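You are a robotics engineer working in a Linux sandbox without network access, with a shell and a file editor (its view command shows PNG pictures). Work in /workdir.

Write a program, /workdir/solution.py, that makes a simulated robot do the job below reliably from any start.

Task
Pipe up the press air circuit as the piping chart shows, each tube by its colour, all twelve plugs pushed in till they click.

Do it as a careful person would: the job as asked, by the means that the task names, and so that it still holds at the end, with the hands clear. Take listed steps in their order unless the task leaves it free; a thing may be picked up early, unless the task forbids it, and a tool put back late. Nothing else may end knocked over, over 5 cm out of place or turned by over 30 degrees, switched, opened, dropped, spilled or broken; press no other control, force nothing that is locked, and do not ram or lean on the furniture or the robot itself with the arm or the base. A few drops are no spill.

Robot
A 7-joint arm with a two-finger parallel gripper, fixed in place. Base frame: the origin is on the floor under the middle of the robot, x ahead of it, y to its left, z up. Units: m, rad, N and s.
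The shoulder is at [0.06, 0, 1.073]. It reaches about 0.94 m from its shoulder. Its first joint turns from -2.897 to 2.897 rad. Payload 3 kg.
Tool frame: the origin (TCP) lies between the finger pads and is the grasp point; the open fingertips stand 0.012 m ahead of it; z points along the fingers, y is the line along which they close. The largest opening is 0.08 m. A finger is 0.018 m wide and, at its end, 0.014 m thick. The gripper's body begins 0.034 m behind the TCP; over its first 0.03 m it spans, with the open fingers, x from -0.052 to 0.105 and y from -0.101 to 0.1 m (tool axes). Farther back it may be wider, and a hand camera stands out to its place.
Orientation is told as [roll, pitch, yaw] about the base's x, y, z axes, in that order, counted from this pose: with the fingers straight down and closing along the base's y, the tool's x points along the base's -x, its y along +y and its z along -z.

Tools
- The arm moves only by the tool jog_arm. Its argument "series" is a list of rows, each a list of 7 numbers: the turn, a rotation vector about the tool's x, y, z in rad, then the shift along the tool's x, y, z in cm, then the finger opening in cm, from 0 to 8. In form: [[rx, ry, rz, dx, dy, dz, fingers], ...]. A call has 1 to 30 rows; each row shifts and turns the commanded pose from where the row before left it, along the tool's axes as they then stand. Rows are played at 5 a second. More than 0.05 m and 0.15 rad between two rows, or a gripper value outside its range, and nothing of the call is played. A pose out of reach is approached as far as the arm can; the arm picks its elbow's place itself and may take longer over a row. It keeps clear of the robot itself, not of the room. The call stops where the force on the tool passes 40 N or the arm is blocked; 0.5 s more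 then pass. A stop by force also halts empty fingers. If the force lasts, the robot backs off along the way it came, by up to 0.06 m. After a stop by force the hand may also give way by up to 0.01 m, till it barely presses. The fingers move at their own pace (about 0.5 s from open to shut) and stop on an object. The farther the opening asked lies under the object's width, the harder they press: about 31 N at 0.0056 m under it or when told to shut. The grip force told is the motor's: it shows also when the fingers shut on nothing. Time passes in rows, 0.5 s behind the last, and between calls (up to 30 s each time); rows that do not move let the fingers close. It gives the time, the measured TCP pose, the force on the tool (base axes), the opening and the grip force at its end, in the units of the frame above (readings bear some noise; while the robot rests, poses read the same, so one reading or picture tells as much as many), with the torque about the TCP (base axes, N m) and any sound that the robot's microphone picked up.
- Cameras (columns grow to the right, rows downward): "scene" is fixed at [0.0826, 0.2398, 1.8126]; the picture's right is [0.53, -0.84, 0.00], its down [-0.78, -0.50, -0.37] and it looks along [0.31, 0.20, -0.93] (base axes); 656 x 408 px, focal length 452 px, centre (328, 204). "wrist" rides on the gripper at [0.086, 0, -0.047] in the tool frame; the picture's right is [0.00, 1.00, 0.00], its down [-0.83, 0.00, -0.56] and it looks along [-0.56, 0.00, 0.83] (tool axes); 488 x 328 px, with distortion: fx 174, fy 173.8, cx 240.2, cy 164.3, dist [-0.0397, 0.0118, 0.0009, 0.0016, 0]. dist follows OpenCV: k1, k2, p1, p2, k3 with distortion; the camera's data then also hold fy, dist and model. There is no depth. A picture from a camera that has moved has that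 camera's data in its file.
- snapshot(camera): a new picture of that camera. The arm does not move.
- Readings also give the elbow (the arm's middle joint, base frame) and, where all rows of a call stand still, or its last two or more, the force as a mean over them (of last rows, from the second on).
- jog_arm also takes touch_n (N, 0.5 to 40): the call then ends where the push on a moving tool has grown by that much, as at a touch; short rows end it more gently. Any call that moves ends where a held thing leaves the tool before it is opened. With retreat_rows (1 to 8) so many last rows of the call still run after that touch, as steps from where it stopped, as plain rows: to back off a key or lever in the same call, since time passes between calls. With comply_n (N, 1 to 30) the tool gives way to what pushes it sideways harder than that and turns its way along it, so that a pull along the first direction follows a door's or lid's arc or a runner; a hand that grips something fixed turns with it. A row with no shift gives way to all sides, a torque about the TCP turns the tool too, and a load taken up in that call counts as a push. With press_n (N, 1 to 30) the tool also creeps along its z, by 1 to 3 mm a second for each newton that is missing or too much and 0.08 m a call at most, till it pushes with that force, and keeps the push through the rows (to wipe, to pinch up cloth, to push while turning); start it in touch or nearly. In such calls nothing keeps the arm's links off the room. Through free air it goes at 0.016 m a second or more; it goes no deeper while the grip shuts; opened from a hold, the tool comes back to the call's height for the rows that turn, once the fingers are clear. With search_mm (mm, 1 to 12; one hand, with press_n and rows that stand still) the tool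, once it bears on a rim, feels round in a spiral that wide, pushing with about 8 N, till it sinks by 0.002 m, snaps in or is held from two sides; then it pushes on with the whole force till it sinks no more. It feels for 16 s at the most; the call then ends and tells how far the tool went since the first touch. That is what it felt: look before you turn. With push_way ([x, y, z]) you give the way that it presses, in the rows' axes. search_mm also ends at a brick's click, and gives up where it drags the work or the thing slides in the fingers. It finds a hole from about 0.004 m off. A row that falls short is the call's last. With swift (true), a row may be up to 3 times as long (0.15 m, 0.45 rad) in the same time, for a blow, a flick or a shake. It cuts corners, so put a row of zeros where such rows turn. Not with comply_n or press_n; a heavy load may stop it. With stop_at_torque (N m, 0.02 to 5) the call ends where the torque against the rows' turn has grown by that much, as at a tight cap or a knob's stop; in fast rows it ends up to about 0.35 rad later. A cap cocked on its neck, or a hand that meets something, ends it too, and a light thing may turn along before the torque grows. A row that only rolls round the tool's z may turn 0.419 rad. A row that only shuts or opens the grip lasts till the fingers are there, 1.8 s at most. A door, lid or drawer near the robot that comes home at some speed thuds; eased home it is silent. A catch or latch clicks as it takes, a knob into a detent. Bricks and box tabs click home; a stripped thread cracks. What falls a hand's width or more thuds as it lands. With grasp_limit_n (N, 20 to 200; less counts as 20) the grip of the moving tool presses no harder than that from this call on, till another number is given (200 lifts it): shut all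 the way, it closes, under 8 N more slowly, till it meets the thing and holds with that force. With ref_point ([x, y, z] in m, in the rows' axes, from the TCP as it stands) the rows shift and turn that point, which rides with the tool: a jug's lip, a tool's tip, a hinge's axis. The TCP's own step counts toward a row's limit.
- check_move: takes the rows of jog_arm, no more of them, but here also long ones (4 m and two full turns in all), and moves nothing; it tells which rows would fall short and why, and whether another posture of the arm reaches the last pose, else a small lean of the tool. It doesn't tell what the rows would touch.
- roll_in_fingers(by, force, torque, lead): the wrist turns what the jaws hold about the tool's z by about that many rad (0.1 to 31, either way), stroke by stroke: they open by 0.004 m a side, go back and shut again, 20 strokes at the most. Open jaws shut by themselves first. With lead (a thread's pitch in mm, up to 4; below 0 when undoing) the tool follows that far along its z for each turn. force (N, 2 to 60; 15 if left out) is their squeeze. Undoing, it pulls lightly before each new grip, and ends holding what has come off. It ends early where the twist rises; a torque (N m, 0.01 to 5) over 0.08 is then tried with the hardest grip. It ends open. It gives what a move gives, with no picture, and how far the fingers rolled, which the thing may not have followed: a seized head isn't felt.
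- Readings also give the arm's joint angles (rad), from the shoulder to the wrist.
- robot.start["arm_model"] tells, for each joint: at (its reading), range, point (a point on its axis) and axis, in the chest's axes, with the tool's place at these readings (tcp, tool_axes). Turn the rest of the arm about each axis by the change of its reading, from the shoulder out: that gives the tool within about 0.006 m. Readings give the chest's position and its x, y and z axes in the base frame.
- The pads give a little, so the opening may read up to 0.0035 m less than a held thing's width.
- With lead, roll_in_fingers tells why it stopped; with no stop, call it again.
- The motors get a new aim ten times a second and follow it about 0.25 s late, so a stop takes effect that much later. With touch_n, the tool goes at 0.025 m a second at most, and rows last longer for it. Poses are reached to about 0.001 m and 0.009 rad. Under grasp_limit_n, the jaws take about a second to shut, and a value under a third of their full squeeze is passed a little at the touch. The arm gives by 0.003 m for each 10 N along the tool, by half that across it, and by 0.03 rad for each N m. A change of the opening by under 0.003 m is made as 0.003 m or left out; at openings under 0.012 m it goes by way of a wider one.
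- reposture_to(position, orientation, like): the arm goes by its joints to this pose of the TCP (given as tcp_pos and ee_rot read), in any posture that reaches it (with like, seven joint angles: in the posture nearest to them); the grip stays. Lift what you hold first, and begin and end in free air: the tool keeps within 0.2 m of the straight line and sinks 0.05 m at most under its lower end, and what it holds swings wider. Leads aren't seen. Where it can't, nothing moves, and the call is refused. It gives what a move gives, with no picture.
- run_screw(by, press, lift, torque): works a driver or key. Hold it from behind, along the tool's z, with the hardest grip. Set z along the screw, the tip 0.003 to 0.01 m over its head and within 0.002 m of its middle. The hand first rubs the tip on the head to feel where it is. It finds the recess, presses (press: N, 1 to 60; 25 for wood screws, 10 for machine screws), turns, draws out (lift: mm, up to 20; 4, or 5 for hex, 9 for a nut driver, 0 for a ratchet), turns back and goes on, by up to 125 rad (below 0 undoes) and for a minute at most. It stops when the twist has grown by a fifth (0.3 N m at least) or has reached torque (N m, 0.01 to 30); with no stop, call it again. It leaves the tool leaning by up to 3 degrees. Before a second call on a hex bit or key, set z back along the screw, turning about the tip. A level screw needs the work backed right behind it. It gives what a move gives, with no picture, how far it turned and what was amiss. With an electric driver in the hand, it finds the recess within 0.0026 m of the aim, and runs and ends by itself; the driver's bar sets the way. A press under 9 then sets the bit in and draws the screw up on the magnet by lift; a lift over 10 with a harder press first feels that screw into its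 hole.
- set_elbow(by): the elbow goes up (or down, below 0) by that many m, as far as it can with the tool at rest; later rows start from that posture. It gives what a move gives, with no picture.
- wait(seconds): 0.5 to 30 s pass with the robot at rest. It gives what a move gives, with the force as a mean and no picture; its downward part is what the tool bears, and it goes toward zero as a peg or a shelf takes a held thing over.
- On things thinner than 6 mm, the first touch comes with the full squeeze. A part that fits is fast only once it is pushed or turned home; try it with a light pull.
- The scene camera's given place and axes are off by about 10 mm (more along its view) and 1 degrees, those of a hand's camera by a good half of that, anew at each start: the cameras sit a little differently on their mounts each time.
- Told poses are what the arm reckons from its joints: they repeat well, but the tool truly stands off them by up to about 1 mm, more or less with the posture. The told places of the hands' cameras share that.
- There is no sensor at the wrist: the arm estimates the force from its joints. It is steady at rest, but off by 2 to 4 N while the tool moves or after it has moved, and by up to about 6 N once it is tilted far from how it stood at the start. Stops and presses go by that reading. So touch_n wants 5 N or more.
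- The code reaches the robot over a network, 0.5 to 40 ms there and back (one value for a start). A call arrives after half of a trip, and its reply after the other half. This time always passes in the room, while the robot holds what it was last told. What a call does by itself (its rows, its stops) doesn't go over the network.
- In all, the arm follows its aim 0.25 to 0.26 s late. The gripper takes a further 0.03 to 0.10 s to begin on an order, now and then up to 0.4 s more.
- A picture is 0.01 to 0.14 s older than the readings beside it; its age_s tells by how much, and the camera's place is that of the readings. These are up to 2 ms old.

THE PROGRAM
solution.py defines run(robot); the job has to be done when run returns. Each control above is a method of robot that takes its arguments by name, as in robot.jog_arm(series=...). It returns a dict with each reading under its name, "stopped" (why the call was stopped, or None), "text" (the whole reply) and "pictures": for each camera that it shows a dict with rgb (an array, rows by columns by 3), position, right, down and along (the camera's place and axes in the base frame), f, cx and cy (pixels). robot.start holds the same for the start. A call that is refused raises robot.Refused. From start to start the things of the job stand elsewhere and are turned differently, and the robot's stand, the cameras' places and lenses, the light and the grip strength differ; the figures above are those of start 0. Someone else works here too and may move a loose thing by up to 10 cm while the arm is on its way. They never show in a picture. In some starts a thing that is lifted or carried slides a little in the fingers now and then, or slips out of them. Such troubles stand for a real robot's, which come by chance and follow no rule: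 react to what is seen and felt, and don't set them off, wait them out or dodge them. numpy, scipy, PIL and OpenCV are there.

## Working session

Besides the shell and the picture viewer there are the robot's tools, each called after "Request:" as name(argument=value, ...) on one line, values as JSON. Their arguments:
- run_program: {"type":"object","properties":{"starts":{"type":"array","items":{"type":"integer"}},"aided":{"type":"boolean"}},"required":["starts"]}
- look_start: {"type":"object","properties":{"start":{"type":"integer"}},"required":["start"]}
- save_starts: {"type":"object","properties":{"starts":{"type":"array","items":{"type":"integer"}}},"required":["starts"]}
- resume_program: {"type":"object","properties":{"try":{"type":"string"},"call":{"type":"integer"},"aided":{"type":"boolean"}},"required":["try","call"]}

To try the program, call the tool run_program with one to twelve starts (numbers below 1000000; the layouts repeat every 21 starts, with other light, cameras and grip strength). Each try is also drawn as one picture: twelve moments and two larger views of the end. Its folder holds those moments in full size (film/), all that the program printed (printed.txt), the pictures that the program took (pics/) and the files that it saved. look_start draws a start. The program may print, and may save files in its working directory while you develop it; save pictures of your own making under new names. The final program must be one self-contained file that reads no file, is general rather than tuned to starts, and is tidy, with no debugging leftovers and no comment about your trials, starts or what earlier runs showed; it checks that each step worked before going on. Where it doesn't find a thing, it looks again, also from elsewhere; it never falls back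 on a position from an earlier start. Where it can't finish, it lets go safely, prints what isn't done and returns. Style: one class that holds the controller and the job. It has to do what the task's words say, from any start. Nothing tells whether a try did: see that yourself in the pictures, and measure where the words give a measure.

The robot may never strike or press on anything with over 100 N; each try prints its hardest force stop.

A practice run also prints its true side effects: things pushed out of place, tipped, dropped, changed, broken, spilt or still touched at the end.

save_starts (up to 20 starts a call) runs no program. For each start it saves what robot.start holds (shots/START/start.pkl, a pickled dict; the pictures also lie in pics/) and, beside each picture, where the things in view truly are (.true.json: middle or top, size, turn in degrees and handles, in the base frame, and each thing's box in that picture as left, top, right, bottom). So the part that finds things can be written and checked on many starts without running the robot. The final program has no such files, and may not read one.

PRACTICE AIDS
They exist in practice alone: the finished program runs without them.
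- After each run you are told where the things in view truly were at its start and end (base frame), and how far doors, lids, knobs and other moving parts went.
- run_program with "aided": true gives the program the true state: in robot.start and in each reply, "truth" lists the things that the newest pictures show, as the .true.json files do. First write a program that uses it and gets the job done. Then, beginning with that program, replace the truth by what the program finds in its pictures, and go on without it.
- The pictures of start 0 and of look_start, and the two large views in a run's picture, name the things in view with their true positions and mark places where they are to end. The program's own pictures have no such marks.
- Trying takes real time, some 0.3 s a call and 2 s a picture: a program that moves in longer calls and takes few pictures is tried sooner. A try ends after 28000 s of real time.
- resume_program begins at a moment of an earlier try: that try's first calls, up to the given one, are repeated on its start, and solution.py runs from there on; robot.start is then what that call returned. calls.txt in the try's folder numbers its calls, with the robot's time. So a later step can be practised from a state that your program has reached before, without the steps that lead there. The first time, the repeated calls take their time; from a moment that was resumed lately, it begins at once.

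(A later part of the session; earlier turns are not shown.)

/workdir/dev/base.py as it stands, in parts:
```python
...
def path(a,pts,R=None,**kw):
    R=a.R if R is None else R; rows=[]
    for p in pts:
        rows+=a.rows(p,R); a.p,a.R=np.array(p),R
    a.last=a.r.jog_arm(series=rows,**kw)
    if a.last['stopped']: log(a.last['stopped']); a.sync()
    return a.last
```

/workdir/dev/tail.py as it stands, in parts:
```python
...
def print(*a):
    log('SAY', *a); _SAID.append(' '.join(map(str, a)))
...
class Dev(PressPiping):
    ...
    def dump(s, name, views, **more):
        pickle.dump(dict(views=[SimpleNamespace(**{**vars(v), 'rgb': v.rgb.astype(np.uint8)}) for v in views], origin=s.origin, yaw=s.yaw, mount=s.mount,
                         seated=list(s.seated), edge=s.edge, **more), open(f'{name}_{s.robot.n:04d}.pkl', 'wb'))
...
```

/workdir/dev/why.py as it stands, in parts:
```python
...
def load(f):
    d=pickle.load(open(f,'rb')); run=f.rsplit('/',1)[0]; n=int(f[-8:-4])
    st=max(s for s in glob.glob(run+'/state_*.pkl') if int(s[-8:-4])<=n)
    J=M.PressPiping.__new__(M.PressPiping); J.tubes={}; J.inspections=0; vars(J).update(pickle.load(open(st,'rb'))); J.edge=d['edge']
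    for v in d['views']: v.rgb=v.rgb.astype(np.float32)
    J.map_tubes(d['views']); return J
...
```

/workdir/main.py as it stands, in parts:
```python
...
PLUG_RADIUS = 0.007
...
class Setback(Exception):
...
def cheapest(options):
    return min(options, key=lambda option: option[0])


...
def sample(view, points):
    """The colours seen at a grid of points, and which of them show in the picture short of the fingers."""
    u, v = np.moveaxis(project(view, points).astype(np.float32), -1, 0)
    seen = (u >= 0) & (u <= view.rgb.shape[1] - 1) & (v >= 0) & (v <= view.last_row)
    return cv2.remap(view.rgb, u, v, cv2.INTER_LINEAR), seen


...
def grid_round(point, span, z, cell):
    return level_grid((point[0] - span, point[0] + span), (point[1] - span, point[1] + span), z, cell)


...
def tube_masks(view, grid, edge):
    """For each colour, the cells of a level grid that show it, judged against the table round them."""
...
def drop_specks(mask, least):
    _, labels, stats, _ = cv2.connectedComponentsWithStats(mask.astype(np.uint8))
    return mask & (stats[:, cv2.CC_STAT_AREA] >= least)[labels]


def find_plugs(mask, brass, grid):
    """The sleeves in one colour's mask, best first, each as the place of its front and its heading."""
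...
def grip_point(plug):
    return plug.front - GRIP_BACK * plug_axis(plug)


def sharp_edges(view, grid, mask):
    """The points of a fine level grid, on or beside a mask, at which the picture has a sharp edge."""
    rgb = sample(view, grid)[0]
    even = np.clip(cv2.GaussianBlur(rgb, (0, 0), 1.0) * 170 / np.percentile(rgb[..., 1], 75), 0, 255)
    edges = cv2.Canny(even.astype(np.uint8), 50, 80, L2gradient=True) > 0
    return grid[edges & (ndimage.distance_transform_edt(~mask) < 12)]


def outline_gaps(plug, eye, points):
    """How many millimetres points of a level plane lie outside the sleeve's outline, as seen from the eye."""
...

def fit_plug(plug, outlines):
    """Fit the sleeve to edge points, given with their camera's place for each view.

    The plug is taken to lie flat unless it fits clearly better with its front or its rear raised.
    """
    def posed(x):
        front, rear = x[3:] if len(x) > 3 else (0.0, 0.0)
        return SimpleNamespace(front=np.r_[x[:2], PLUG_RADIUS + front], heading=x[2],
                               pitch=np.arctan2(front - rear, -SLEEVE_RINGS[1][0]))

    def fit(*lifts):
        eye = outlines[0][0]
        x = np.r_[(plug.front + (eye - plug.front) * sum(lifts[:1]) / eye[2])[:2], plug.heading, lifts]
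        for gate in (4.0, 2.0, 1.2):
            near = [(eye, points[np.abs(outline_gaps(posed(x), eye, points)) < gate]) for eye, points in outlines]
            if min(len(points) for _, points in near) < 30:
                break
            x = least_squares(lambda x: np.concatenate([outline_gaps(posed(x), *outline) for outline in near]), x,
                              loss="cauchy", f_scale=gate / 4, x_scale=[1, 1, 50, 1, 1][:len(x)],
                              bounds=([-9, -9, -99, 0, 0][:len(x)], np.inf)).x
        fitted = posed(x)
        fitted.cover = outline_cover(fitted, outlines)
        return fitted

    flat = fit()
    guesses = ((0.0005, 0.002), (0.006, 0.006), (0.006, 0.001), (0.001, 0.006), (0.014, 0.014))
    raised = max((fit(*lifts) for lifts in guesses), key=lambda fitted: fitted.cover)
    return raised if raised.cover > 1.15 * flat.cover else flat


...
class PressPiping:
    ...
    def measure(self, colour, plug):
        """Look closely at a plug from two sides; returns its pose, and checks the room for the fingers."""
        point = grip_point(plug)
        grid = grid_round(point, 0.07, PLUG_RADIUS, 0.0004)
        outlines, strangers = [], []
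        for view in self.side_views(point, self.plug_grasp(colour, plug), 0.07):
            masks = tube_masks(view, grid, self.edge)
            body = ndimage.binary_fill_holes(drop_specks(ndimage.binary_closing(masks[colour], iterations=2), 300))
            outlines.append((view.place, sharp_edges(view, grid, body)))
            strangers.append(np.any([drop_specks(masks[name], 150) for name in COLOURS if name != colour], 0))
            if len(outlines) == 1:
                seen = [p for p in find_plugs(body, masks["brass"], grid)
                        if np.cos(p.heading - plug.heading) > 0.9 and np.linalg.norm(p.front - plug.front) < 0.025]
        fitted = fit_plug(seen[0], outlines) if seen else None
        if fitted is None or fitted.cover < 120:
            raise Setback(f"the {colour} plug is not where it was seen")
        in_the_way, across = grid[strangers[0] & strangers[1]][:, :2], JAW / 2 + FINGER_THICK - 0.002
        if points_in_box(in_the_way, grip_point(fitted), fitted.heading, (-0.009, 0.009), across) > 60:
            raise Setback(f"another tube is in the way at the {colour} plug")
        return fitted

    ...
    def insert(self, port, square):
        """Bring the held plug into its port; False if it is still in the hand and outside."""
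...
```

```bash
cd /workdir && cat dev/maps.py; cat dev/pics.py; cat dev/tail.py | head -120
```

```text
import sys,cv2,numpy as np
# usage: maps.py [-m] files  (-m: masks too)
m='-m' in sys.argv; fs=[f for f in sys.argv[1:] if f!='-m']
ims=[]
for f in fs:
    im=cv2.imread(f); im=im[:, 60:-60] if m else im[:440,60:-60]
    im=im.copy(); cv2.putText(im,f[-24:],(5,20),0,0.6,(0,0,255),2); ims.append(im)
if len(ims)>1 and len(ims)%2: ims.append(np.zeros_like(ims[0]))
out=np.vstack([np.hstack(ims[i:i+2]) for i in range(0,len(ims),2)])
cv2.imwrite('/workdir/v/a.png',cv2.resize(out,None,fx=0.75,fy=0.75,interpolation=cv2.INTER_AREA))
import cv2, numpy as np, glob, sys, os
d=sys.argv[1]
snaps=[int(l.split()[0]) for l in open(f'runs/{d}/calls.txt') if 'snapshot' in l]
files=sorted(glob.glob(f'runs/{d}/pics/*_wrist.png'),key=lambda f:int(os.path.basename(f).split('_')[0]))[1:]
m=dict(zip(snaps[-len(files):],files))
ims=[]
for n in map(int,sys.argv[2:]):
    i=cv2.resize(cv2.imread(m[n]),None,fx=1.3,fy=1.3,interpolation=cv2.INTER_CUBIC); cv2.putText(i,str(n),(5,20),0,0.7,(0,0,255),2); ims.append(i)
if len(ims)%2: ims.append(0*ims[0])
cv2.imwrite('v/b.png',np.vstack([np.hstack(ims[i:i+2]) for i in range(0,len(ims),2)]))


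# ================================================================ DEV ONLY
import builtins, pickle, time, traceback, os
np.set_printoptions(suppress=True, linewidth=200, precision=2)
_LOG = open('log.txt', 'w')
_R = [None]
def log(*a):
    builtins.print(f'[{_R[0].n:4d} {_R[0].t:6.1f}]' if _R[0] else '', *a, file=_LOG, flush=True)
_SAID = []
def print(*a):
    log('SAY', *a); _SAID.append(' '.join(map(str, a)))
PAL = dict(red=(0,0,255), yellow=(0,255,255), blue=(255,80,0), green=(0,200,0), black=(0,0,0), white=(255,255,255), brass=(0,120,200))

class Spy:
    def __init__(s, robot):
        s.r = robot; s.start = robot.start; s.Refused = robot.Refused; s.n = 0; s.t = 0; s.truth = robot.start.get('truth'); s.pics = 0
    def __getattr__(s, name):
        f = getattr(s.r, name)
        def g(**k):
            o = f(**k); s.n += 1; s.t = o.get('time_s', s.t)
            if o.get('truth') is not None and name == 'snapshot': s.truth = o['truth']
            if o.get('stopped') and 'touch_n' not in k: log('STOPPED', o['stopped'])
            if 'out of reach' in o.get('text', ''): log('SHORT', np.array(o['joint angles']), o['text'].split('out of reach')[1][:150].replace('\n', ' / '))
            if o.get('heard'): log('HEARD', o['heard'])
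            return o
        return g

def P6(p): return np.r_[p[:3] * 1000, np.degrees(p[3:])].round(1)

class Dev(PressPiping):
    k = 0
    def F(s): return (turn_z(-s.yaw) @ np.array(s.reading['wrist_force'])).round(1)
    def Q(s): return np.array(s.reading['joint angles'])
    def mind_posture(s):
        n = s.robot.n; q = s.Q(); super().mind_posture()
        if s.robot.n > n: log('POSTURE', q, s.Q(), P6(s.pose()), s.reading['stopped'])
    def look(s):
        v = super().look(); v.n = s.robot.n; s.views = getattr(s, 'views', [])[-12:] + [v]; return v
    def dump(s, name, views, **more):
        pickle.dump(dict(views=[SimpleNamespace(**{**vars(v), 'rgb': v.rgb.astype(np.uint8)}) for v in views], origin=s.origin, yaw=s.yaw, mount=s.mount,
                         seated=list(s.seated), edge=s.edge, **more), open(f'{name}_{s.robot.n:04d}.pkl', 'wb'))
    def calibrate(s):
        ok = super().calibrate(); log('CAL', ok, s.origin * 1000, np.degrees(s.yaw), s.mount * 1000)
        return ok
    def survey(s):
        pickle.dump({k: v for k, v in vars(s).items() if k in ('origin', 'yaw', 'mount', 'edge', 'piping', 'seated', 'failed_spots', 'hole_offsets', 'tidied', 'unclicked', 'pressed')}, open(f'state_{s.robot.n:04d}.pkl', 'wb'))
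        log('SURVEY', s.Q()); super().survey()
    def map_tubes(s, views):
        s.dump('survey', views)
        super().map_tubes(views)
        rgb = None
        grid = level_grid((-0.38, 0.06), (-0.58, 0.58), 0.005, 0.001)
        vs = sorted(views, key=lambda v: v.place[1]); ys = np.array([v.place[1] for v in vs])
        idx = np.abs(grid[0, :, 1][:, None] - ys).argmin(1)
        rgb = np.zeros(grid.shape, np.uint8)
        for i, v in enumerate(vs): rgb[:, idx == i] = sample(v, grid)[0][:, idx == i, ::-1]
        im = np.full(grid.shape, 128, np.uint8)
        f = lambda q: (int((q[1] + 0.58) * 1000), int((q[0] + 0.38) * 1000))
        for c, t in s.tubes.items():
            for pts, w in ((t.hanging, 0.5), (t.lying, 1)):
                ij = np.clip(np.round((pts - [-0.38, -0.58]) * 1000).astype(int), 0, [439, 1159]); im[ij[:, 0], ij[:, 1]] = np.array(PAL[c]) * w + 128 * (1 - w)
        for c, t in s.tubes.items():
            for p in t.plugs: cv2.arrowedLine(im, f(p.front), f(p.front + 0.03 * direction(p.heading)), (255, 0, 255), 1)
        cv2.imwrite(f'map_{s.robot.n:04d}.png', np.vstack([rgb[::-1, ::-1], im[::-1, ::-1]]))
        log('MAP', round(s.edge, 3), {c: (t.pieces, [(int(p.front[0] * 1000), int(p.front[1] * 1000), int(np.degrees(p.heading)), round(float(p.score), 2)) for p in t.plugs]) for c, t in s.tubes.items() if s.open_ports(c)})
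    def measure(s, colour, plug):
        log('MEASURE', colour, plug.front * 1000, np.degrees(plug.heading).round())
        try: f = super().measure(colour, plug)
        finally: s.dump('measure', s.views[-2:], colour=colour, plug=plug)
        tr = ''
        if s.robot.truth:
            T = s.robot.truth; T = T if isinstance(T, list) else T.get('things', [])
            c = [turn_z(-s.yaw) @ (np.array(t['centre']) - s.origin) - f.front for t in T if t['name'].startswith(colour + ' plug')]
            if c:
                d = min(c, key=np.linalg.norm); tr = np.array([d @ direction(f.heading), d @ sideways(f.heading), d[2]]) * 1000
        log('FIT', f.front * 1000, np.degrees([f.heading, f.pitch]), int(f.cover), 'truth', tr)
        return f
    def set_fingers(s, opening):
        w = super().set_fingers(opening)
        if opening == 0 and w < 0.0105: log('WIDTH', w)
        return w
    def locate(s, colour, spot, grasp):
        try: p = super().locate(colour, spot, grasp)
        finally: s.dump('locate', s.views[-2:], colour=colour, spot=spot, grasp=grasp)
        log('LOCATE', colour, spot * 1000, p * 1000); return p
    def move(s, *poses, step=0.045):
        try: super().move(*poses, step=step)
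        except Setback:
            log('MISS', P6(poses[-1]), P6(s.pose() - poses[-1]), np.array(s.reading['joint angles']), s.reading['text'][:700].replace('\n', ' / ')); raise
    def lower(s, goal):
        p = super().lower(goal); log('LOWER', P6(goal), P6(p - goal), s.F(), (s.reading['stopped'] or '')[:60]); return p
    def pick(s, colour, plug):
        held, hold = super().pick(colour, plug)
        log('HELD', P6(held), hold.tip * 1000, np.degrees(hold.tilt).round(1), s.reading['gripper_width'], s.reading['gripper_force'], 'Q', s.Q()); return held, hold
    def insert(s, port, square):
        log('INSERT', P6(square), P6(s.pose() - square), s.F(), s.reading['gripper_width'], 'Q', s.Q())
        if SNAP: s.dump('hand', [s.look()], pose=s.pose(), colour=s.piping[port])
        ok = super().insert(port, square); log('INSERTED', ok, s.clicked); return ok
    def push(s, line):
        s.trace = []; s.line = line
        super().push(line); log(' PUSH', s.clicked, s.reading['gripper_force'], ' '.join(s.trace)); s.trace = None
    def play(s, poses, step=0.045, **o):
        r = super().play(poses, step, **o)
        if getattr(s, 'trace', None) is not None:
            d = (s.pose() - s.line) * 1000; s.trace.append('(%.1f %.1f %.1f|%.0f)' % (d[0], d[1], d[2], s.push_felt()))
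        return r
    def study_chart(s):
        ok = super().study_chart(); s.dump('chart', s.views[-1:]); log('CHART', s.piping); return ok
    def inspect(s, ports):
        ok = super().inspect(ports)
        if len(ports) > 3 or not ok: s.dump('inspect', s.views[-5:], piping=s.piping); log('INSPECT', ok)
        return ok
    def carry_path(s, colour, held, ready):
        if len(s.open_ports(colour)) == 2: log('LAY', colour, round(ready[1], 3), np.array(s.tail_slants(colour, s.open_ports(colour)[0])[0]) * [1, 57.3])
        return super().carry_path(colour, held, ready)
    def tap(s, square, spot, face):
        d, l = super().tap(square, spot, face); log(' tap', spot * 1000, 'depth %.2f' % (d * 1000), l * 1000, np.degrees((s.pose() - square)[3:]), s.F(), s.reading['gripper_width']); return d, l

_pg = port_gap
```

```bash
cd /workdir && grep -v "^  " runs/036_start43/log.txt | sed -n 215,260p; python dev/pics.py 036_start43 154 156 168 170; python dev/maps.py runs/036_start43/map_0152.png runs/036_start43/map_0220.png runs/036_start43/map_0501.png runs/036_start43/map_0520.png
```

```text
[ 520  755.3] MEASURE black [-288.92 -133.97    7.  ] 138.0
[ 524  763.0] FIT [-289.14 -136.      7.  ] [141.97   0.  ] 417 truth 
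[ 526  767.0] LOWER [-274.8 -147.2   14.9  142.    18.9    0. ] [ 0.5 -0.2 -0.1  0.1 -0.2  0.2] [-0.2  0.2  1.7] 
[ 527  768.3] HELD [-274.3 -147.3   14.6  142.    18.7    0.2] [-26.76   0.    17.13] 18.7 0.0126 45.0 Q [-0.48  0.35  0.3   2.65  0.1   0.45 -2.76]
[ 528  773.6] INSERT [ -30.8 -171.    43.6    0.    18.7    0. ] [-14.6   0.2   0.8   0.1   0.5  -0.2] [ 1.  -0.1  0.1] 0.0126 Q [-0.03  0.57  0.02  2.25  0.65 -0.01 -0.67]
[ 531  777.0]  tap [2.81 1.3 ] depth 0.43 [2.31 0.7 ] [-0.4  -0.34  0.27] [-4.  -0.4  0. ] 0.0126
[ 533  779.6]  tap [ 0.25 -0.15] depth 0.24 [ 0.31 -1.2 ] [-0.25 -0.52  0.38] [-10.3   0.2   1.3] 0.0126
[ 539  785.0]  tap [-0.14  0.92] depth 7.04 [-0.49  0.3 ] [-0.25 -0.46  0.38] [-7.2  1.9 -1.8] 0.0126
[ 542  787.2] HEARD snap
[ 543  787.9]  PUSH True 44.9 (-8.3 0.1 -0.3|10) (-6.9 0.1 -0.2|9) (-5.3 -0.1 -0.2|9) (-5.3 -0.1 -0.3|4)
[ 543  787.9] INSERTED True True
[ 543  787.9] SAY black plug clicked into tray valve B
[ 547  794.4] GAP 0 red 1.0
[ 547  794.4] GAP 1 yellow 0.0
[ 549  796.4] GAP 2 red 0.5
[ 549  796.4] GAP 3 yellow 0.0
[ 549  796.4] GAP 4 blue 1.0
[ 551  798.1] GAP 5 blue 0.0
[ 551  798.1] GAP 6 white -0.5
[ 553  800.1] GAP 7 white 0.0
[ 553  800.1] GAP 8 green 0.5
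[ 553  800.1] GAP 9 black 1.0
[ 555  802.0] GAP 10 black 1.0
[ 555  802.0] GAP 11 green 0.5
[ 555  802.0] INSPECT True
[ 556  805.2] SAY all twelve plugs are home
```

View /workdir/v/b.png

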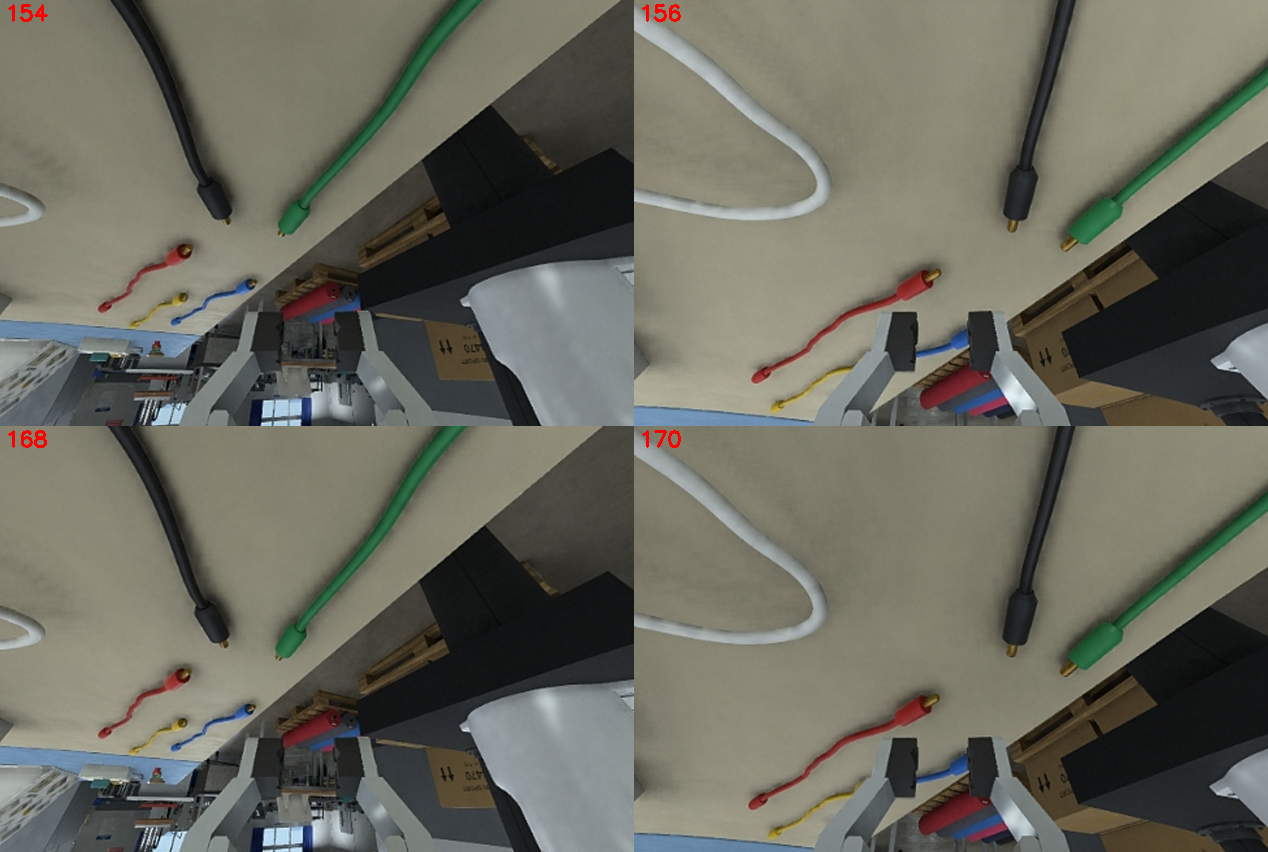

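View /workdir/v/a.png

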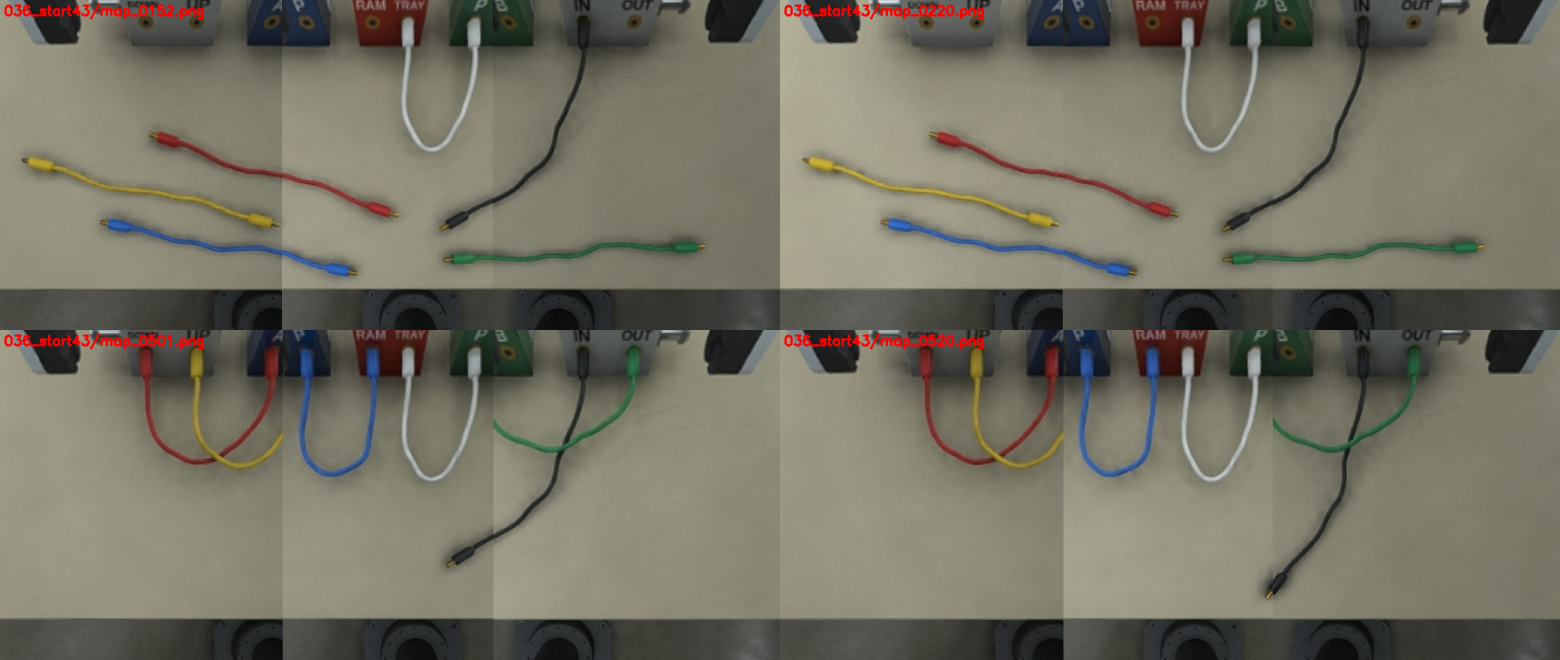

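```bash
cd /workdir && cat > dev/m43.py <<'E'
import pickle, sys, cv2, numpy as np
sys.path.insert(0,'.')
from main import *
ims=[]
for f in sys.argv[1:]:
    d=pickle.load(open(f,'rb')); colour=d['colour']; plug=d['plug']
    point=grip_point(plug); grid=grid_round(point,0.07,PLUG_RADIUS,0.0004)
    outlines=[]; row=[]
    for view in d['views']:
        view.rgb=view.rgb.astype(np.float32)
        masks=tube_masks(view,grid,d['edge'])
        body=ndimage.binary_fill_holes(drop_specks(ndimage.binary_closing(masks[colour],iterations=2),300))
        e=sharp_edges(view,grid,body); outlines.append((view.place,e))
        allp=find_plugs(body,masks['brass'],grid)
        print(f,view.place,[(np.round(p.front*1000),round(np.degrees(p.heading)),round(float(p.score),2)) for p in allp],np.round(plug.front*1000),np.degrees(plug.heading),len(e))
        if len(outlines)==1: seen=[p for p in allp if np.cos(p.heading-plug.heading)>0.9 and np.linalg.norm(p.front-plug.front)<0.025]
        im=sample(view,grid)[0][...,::-1].astype(np.uint8).copy()
        m=im.copy(); m[body]=(255,0,255)
        ij=np.round((e[:,:2]-grid[0,0,:2])/0.0004).astype(int); im[ij[:,0],ij[:,1]]=(0,0,255)
        row+= [im,m]
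    if seen: ft=fit_plug(seen[0],outlines); print('cover',ft.cover)
    ims.append(np.hstack(row))
cv2.imwrite('v/a.png',np.vstack(ims))
E
python dev/m43.py runs/036_start43/measure_0156.pkl runs/036_start43/measure_0170.pkl runs/036_start43/measure_0524.pkl
```

```text
runs/036_start43/measure_0156.pkl [-0.2326844  -0.21409806  0.09740218] [] [-240.  -78.    7.] 119.99999999999999 680
runs/036_start43/measure_0156.pkl [-0.16870575 -0.12558396  0.10894394] [(array([-243.,  -75.,    7.]), 120, 1.29)] [-240.  -78.    7.] 119.99999999999999 977
runs/036_start43/measure_0170.pkl [-0.23598957 -0.21473746  0.10004116] [] [-241.  -78.    7.] 119.99999999999999 642
runs/036_start43/measure_0170.pkl [-0.16930967 -0.12488353  0.10814098] [(array([-243.,  -75.,    7.]), 120, 1.29)] [-241.  -78.    7.] 119.99999999999999 1160
runs/036_start43/measure_0524.pkl [-0.2407157  -0.26117831  0.1017414 ] [(array([-226., -195.,    7.]), 312, 0.88), (array([-291., -134.,    7.]), 144, 0.83)] [-289. -134.    7.] 138.0 887
runs/036_start43/measure_0524.pkl [-0.20586372 -0.15789588  0.10817358] [(array([-292., -135.,    7.]), 144, 1.33)] [-289. -134.    7.] 138.0 803
cover 417.4544117240482
```

View /workdir/v/a.png

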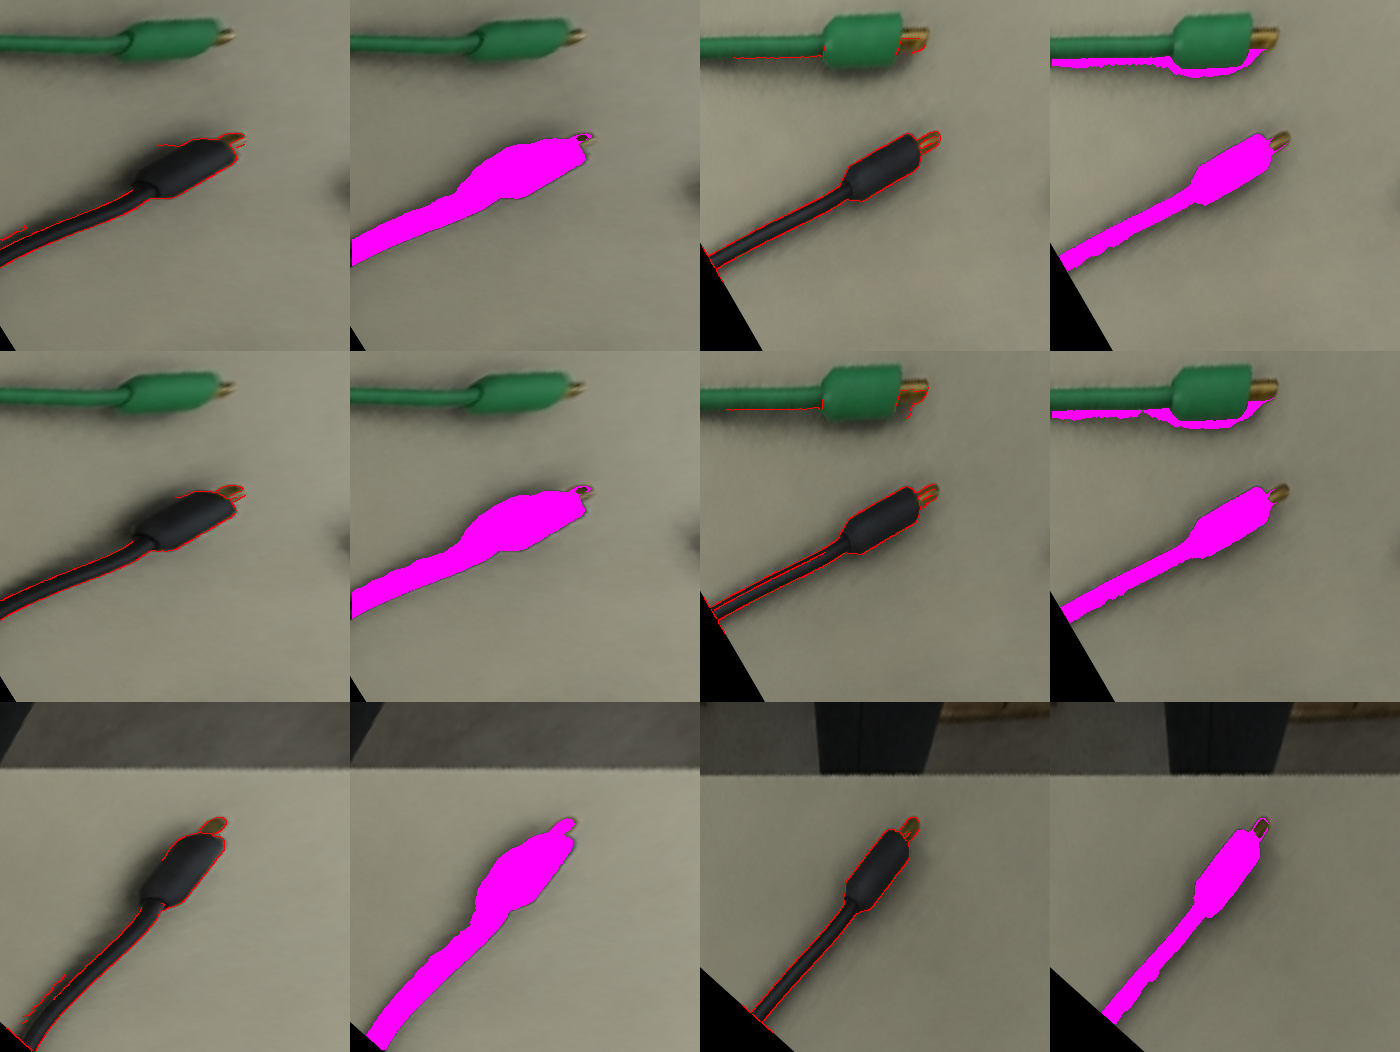

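```bash
cd /workdir && cp main.py dev/main_036.py && python - <<'E'
s=open('main.py').read()
s=s.replace('''def fit_plug(plug, outlines):
    """Fit the sleeve to edge points, given with their camera's place for each view.
''','''def fit_plug(plug, eye, outlines):
    """Fit a sleeve, roughly seen from the eye, to edge points that come with their camera's place for each view.
''')
s=s.replace('''    def fit(*lifts):
        eye = outlines[0][0]
        x = np.r_''','''    def fit(*lifts):
        x = np.r_''')
s=s.replace('''            near = [(eye, points[np.abs(outline_gaps(posed(x), eye, points)) < gate]) for eye, points in outlines]
''','''            near = [(at, points[np.abs(outline_gaps(posed(x), at, points)) < gate]) for at, points in outlines]
''')
s=s.replace('''        outlines, strangers = [], []
''','''        outlines, strangers, seen = [], [], []
''')
s=s.replace('''            if len(outlines) == 1:
                seen = [p for p in find_plugs(body, masks["brass"], grid)
                        if np.cos(p.heading - plug.heading) > 0.9 and np.linalg.norm(p.front - plug.front) < 0.025]
        fitted = fit_plug(seen[0], outlines) if seen else None
''','''            seen += [(p, view.place) for p in find_plugs(body, masks["brass"], grid)
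                     if np.cos(p.heading - plug.heading) > 0.9 and np.linalg.norm(p.front - plug.front) < 0.025]
        fitted = fit_plug(*seen[0], outlines) if seen else None
''')
open('main.py','w').write(s)
E
diff dev/main_036.py main.py; ls runs/*/measure_*.pkl | wc -l; nproc
cat > dev/mall.py <<'E'
import pickle, sys, glob, numpy as np
sys.path.insert(0,'.')
from main import *
from multiprocessing import Pool
def one(f):
  try:
    d=pickle.load(open(f,'rb')); colour=d['colour']; plug=d['plug']
    point=grip_point(plug); grid=grid_round(point,0.07,PLUG_RADIUS,0.0004)
    outlines=[]; seen=[]
    for k,view in enumerate(d['views']):
        view.rgb=view.rgb.astype(np.float32)
        masks=tube_masks(view,grid,d['edge'])
        body=ndimage.binary_fill_holes(drop_specks(ndimage.binary_closing(masks[colour],iterations=2),300))
        outlines.append((view.place,sharp_edges(view,grid,body)))
        s=[p for p in find_plugs(body,masks['brass'],grid) if np.cos(p.heading-plug.heading)>0.9 and np.linalg.norm(p.front-plug.front)<0.025]
        seen.append((s[0],view.place) if s else None)
    fits=[fit_plug(*s,outlines) if s else None for s in seen]
    return f,colour,[s[0].score if s else 0 for s in seen],[(*(t.front*1000),np.degrees(t.heading),np.degrees(t.pitch),t.cover) if t else None for t in fits]
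  except Exception as e: return f,str(e),None,None
if __name__=='__main__':
    fs=sorted(glob.glob('runs/02[6-9]*/measure_*.pkl')+glob.glob('runs/03*/measure_*.pkl'))
    print(len(fs))
    with Pool(4) as p: R=p.map(one,fs,4)
    pickle.dump(R,open('dev/mall.pkl','wb'))
E
OMP_NUM_THREADS=1 OPENBLAS_NUM_THREADS=1 timeout 570 python dev/mall.py
```

```text
420,421c420,421
< def fit_plug(plug, outlines):
<     """Fit the sleeve to edge points, given with their camera's place for each view.
---
> def fit_plug(plug, eye, outlines):
>     """Fit a sleeve, roughly seen from the eye, to edge points that come with their camera's place for each view.
431d430
<         eye = outlines[0][0]
434c433
<             near = [(eye, points[np.abs(outline_gaps(posed(x), eye, points)) < gate]) for eye, points in outlines]
---
>             near = [(at, points[np.abs(outline_gaps(posed(x), at, points)) < gate]) for at, points in outlines]
1016c1015
<         outlines, strangers = [], []
---
>         outlines, strangers, seen = [], [], []
1022,1025c1021,1023
<             if len(outlines) == 1:
<                 seen = [p for p in find_plugs(body, masks["brass"], grid)
<                         if np.cos(p.heading - plug.heading) > 0.9 and np.linalg.norm(p.front - plug.front) < 0.025]
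<         fitted = fit_plug(seen[0], outlines) if seen else None
---
>             seen += [(p, view.place) for p in find_plugs(body, masks["brass"], grid)
>                      if np.cos(p.heading - plug.heading) > 0.9 and np.linalg.norm(p.front - plug.front) < 0.025]
>         fitted = fit_plug(*seen[0], outlines) if seen else None
1095
2
467
```

```bash
cd /workdir && python - <<'E'
import pickle,numpy as np
R=pickle.load(open('dev/mall.pkl','rb'))
np.set_printoptions(suppress=True,precision=1,linewidth=200)
n=0;D=[]
for f,c,sc,fits in R:
    if sc is None: print('ERR',f,c); continue
    a,b=fits
    if a is None or b is None:
        print(f,c,np.round(sc,2),None if a is None else np.array(a),None if b is None else np.array(b)); continue
    a,b=np.array(a),np.array(b); d=b-a; d[3]=(d[3]+180)%360-180
    D.append(d)
    if np.linalg.norm(d[:3])>1 or abs(d[3])>3 or abs(d[4])>3: print('DIFF',f,c,[round(float(s),2) for s in sc],a,d)
D=np.array(D); print(len(D),np.percentile(np.abs(D),[50,90,99],axis=0))
E
```

```text
DIFF runs/028_start1/measure_0275.pkl black [0.9, 1.31] [-269.1 -106.4    7.   132.7    0.   268.6] [ 0.8 -0.8  0.  -0.2  0.  34.4]
runs/036_start43/measure_0156.pkl black [0.  1.3] None [-241.   -78.     7.   120.2    0.   383.8]
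runs/036_start43/measure_0170.pkl black [0.  1.3] None [-241.3  -78.3    7.   120.3    0.   384. ]
DIFF runs/036_start48/measure_0347.pkl black [0.88, 1.21] [-316.7 -137.8    7.9  145.    -0.6  241. ] [ -5.8   4.   -0.3   0.4  -1.2 107.8]
465 [[0.  0.  0.  0.  0.  0. ]
 [0.  0.  0.  0.  0.  0. ]
 [0.  0.  0.  0.  0.  0.5]]
```

```bash
cd /workdir && python - <<'E'
s=open('main.py').read()
s=s.replace('''            seen += [(p, view.place) for p in find_plugs(body, masks["brass"], grid)
''','''            seen += [(-p.score, p, view.place) for p in find_plugs(body, masks["brass"], grid)
''')
s=s.replace('''fit_plug(*seen[0], outlines) if seen''','''fit_plug(*cheapest(seen)[1:], outlines) if seen''')
open('main.py','w').write(s)
E
sed -n 1008,1032p main.py; awk 'length>120' main.py | wc -l; python -c "import ast;ast.parse(open('main.py').read())"; cp main.py solution.py; cp main.py dev/main_037.py
python - <<'E'
tried=set(list(range(21))+[23,24,32,37,39,42,43,46,47,48,49,50,51,52,54,778,997,1003,2024,2115,3023,4711,5044,7016,8886,11111,22222,31337,33340,44444,65432,90210,123456,250000,500001,600012,765432,999983])
import random
random.seed(5)
out=[]
for l in range(21):
    while True:
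        s=random.randrange(100,47000)*21+l
        if s not in tried: break
    out.append(s)
print(list(enumerate(out)))
E
```

```text
    # -- one plug

    def measure(self, colour, plug):
        """Look closely at a plug from two sides; returns its pose, and checks the room for the fingers."""
        point = grip_point(plug)
        grid = grid_round(point, 0.07, PLUG_RADIUS, 0.0004)
        outlines, strangers, seen = [], [], []
        for view in self.side_views(point, self.plug_grasp(colour, plug), 0.07):
            masks = tube_masks(view, grid, self.edge)
            body = ndimage.binary_fill_holes(drop_specks(ndimage.binary_closing(masks[colour], iterations=2), 300))
            outlines.append((view.place, sharp_edges(view, grid, body)))
            strangers.append(np.any([drop_specks(masks[name], 150) for name in COLOURS if name != colour], 0))
            seen += [(-p.score, p, view.place) for p in find_plugs(body, masks["brass"], grid)
                     if np.cos(p.heading - plug.heading) > 0.9 and np.linalg.norm(p.front - plug.front) < 0.025]
        fitted = fit_plug(*cheapest(seen)[1:], outlines) if seen else None
        if fitted is None or fitted.cover < 120:
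            raise Setback(f"the {colour} plug is not where it was seen")
        in_the_way, across = grid[strangers[0] & strangers[1]][:, :2], JAW / 2 + FINGER_THICK - 0.002
        if points_in_box(in_the_way, grip_point(fitted), fitted.heading, (-0.009, 0.009), across) > 60:
            raise Setback(f"another tube is in the way at the {colour} plug")
        return fitted

    def pick(self, colour, plug):
        """Grip a plug; returns the grasp pose, and the stem's tip and the plug's tilt as the hand holds them."""
0
[(0, 859362), (1, 353641), (2, 495518), (3, 952332), (4, 899455), (5, 731561), (6, 42006), (7, 642922), (8, 344849), (9, 895260), (10, 73468), (11, 217970), (12, 157911), (13, 513778), (14, 647654), (15, 341454), (16, 526129), (17, 750452), (18, 142440), (19, 791992), (20, 345260)]
```

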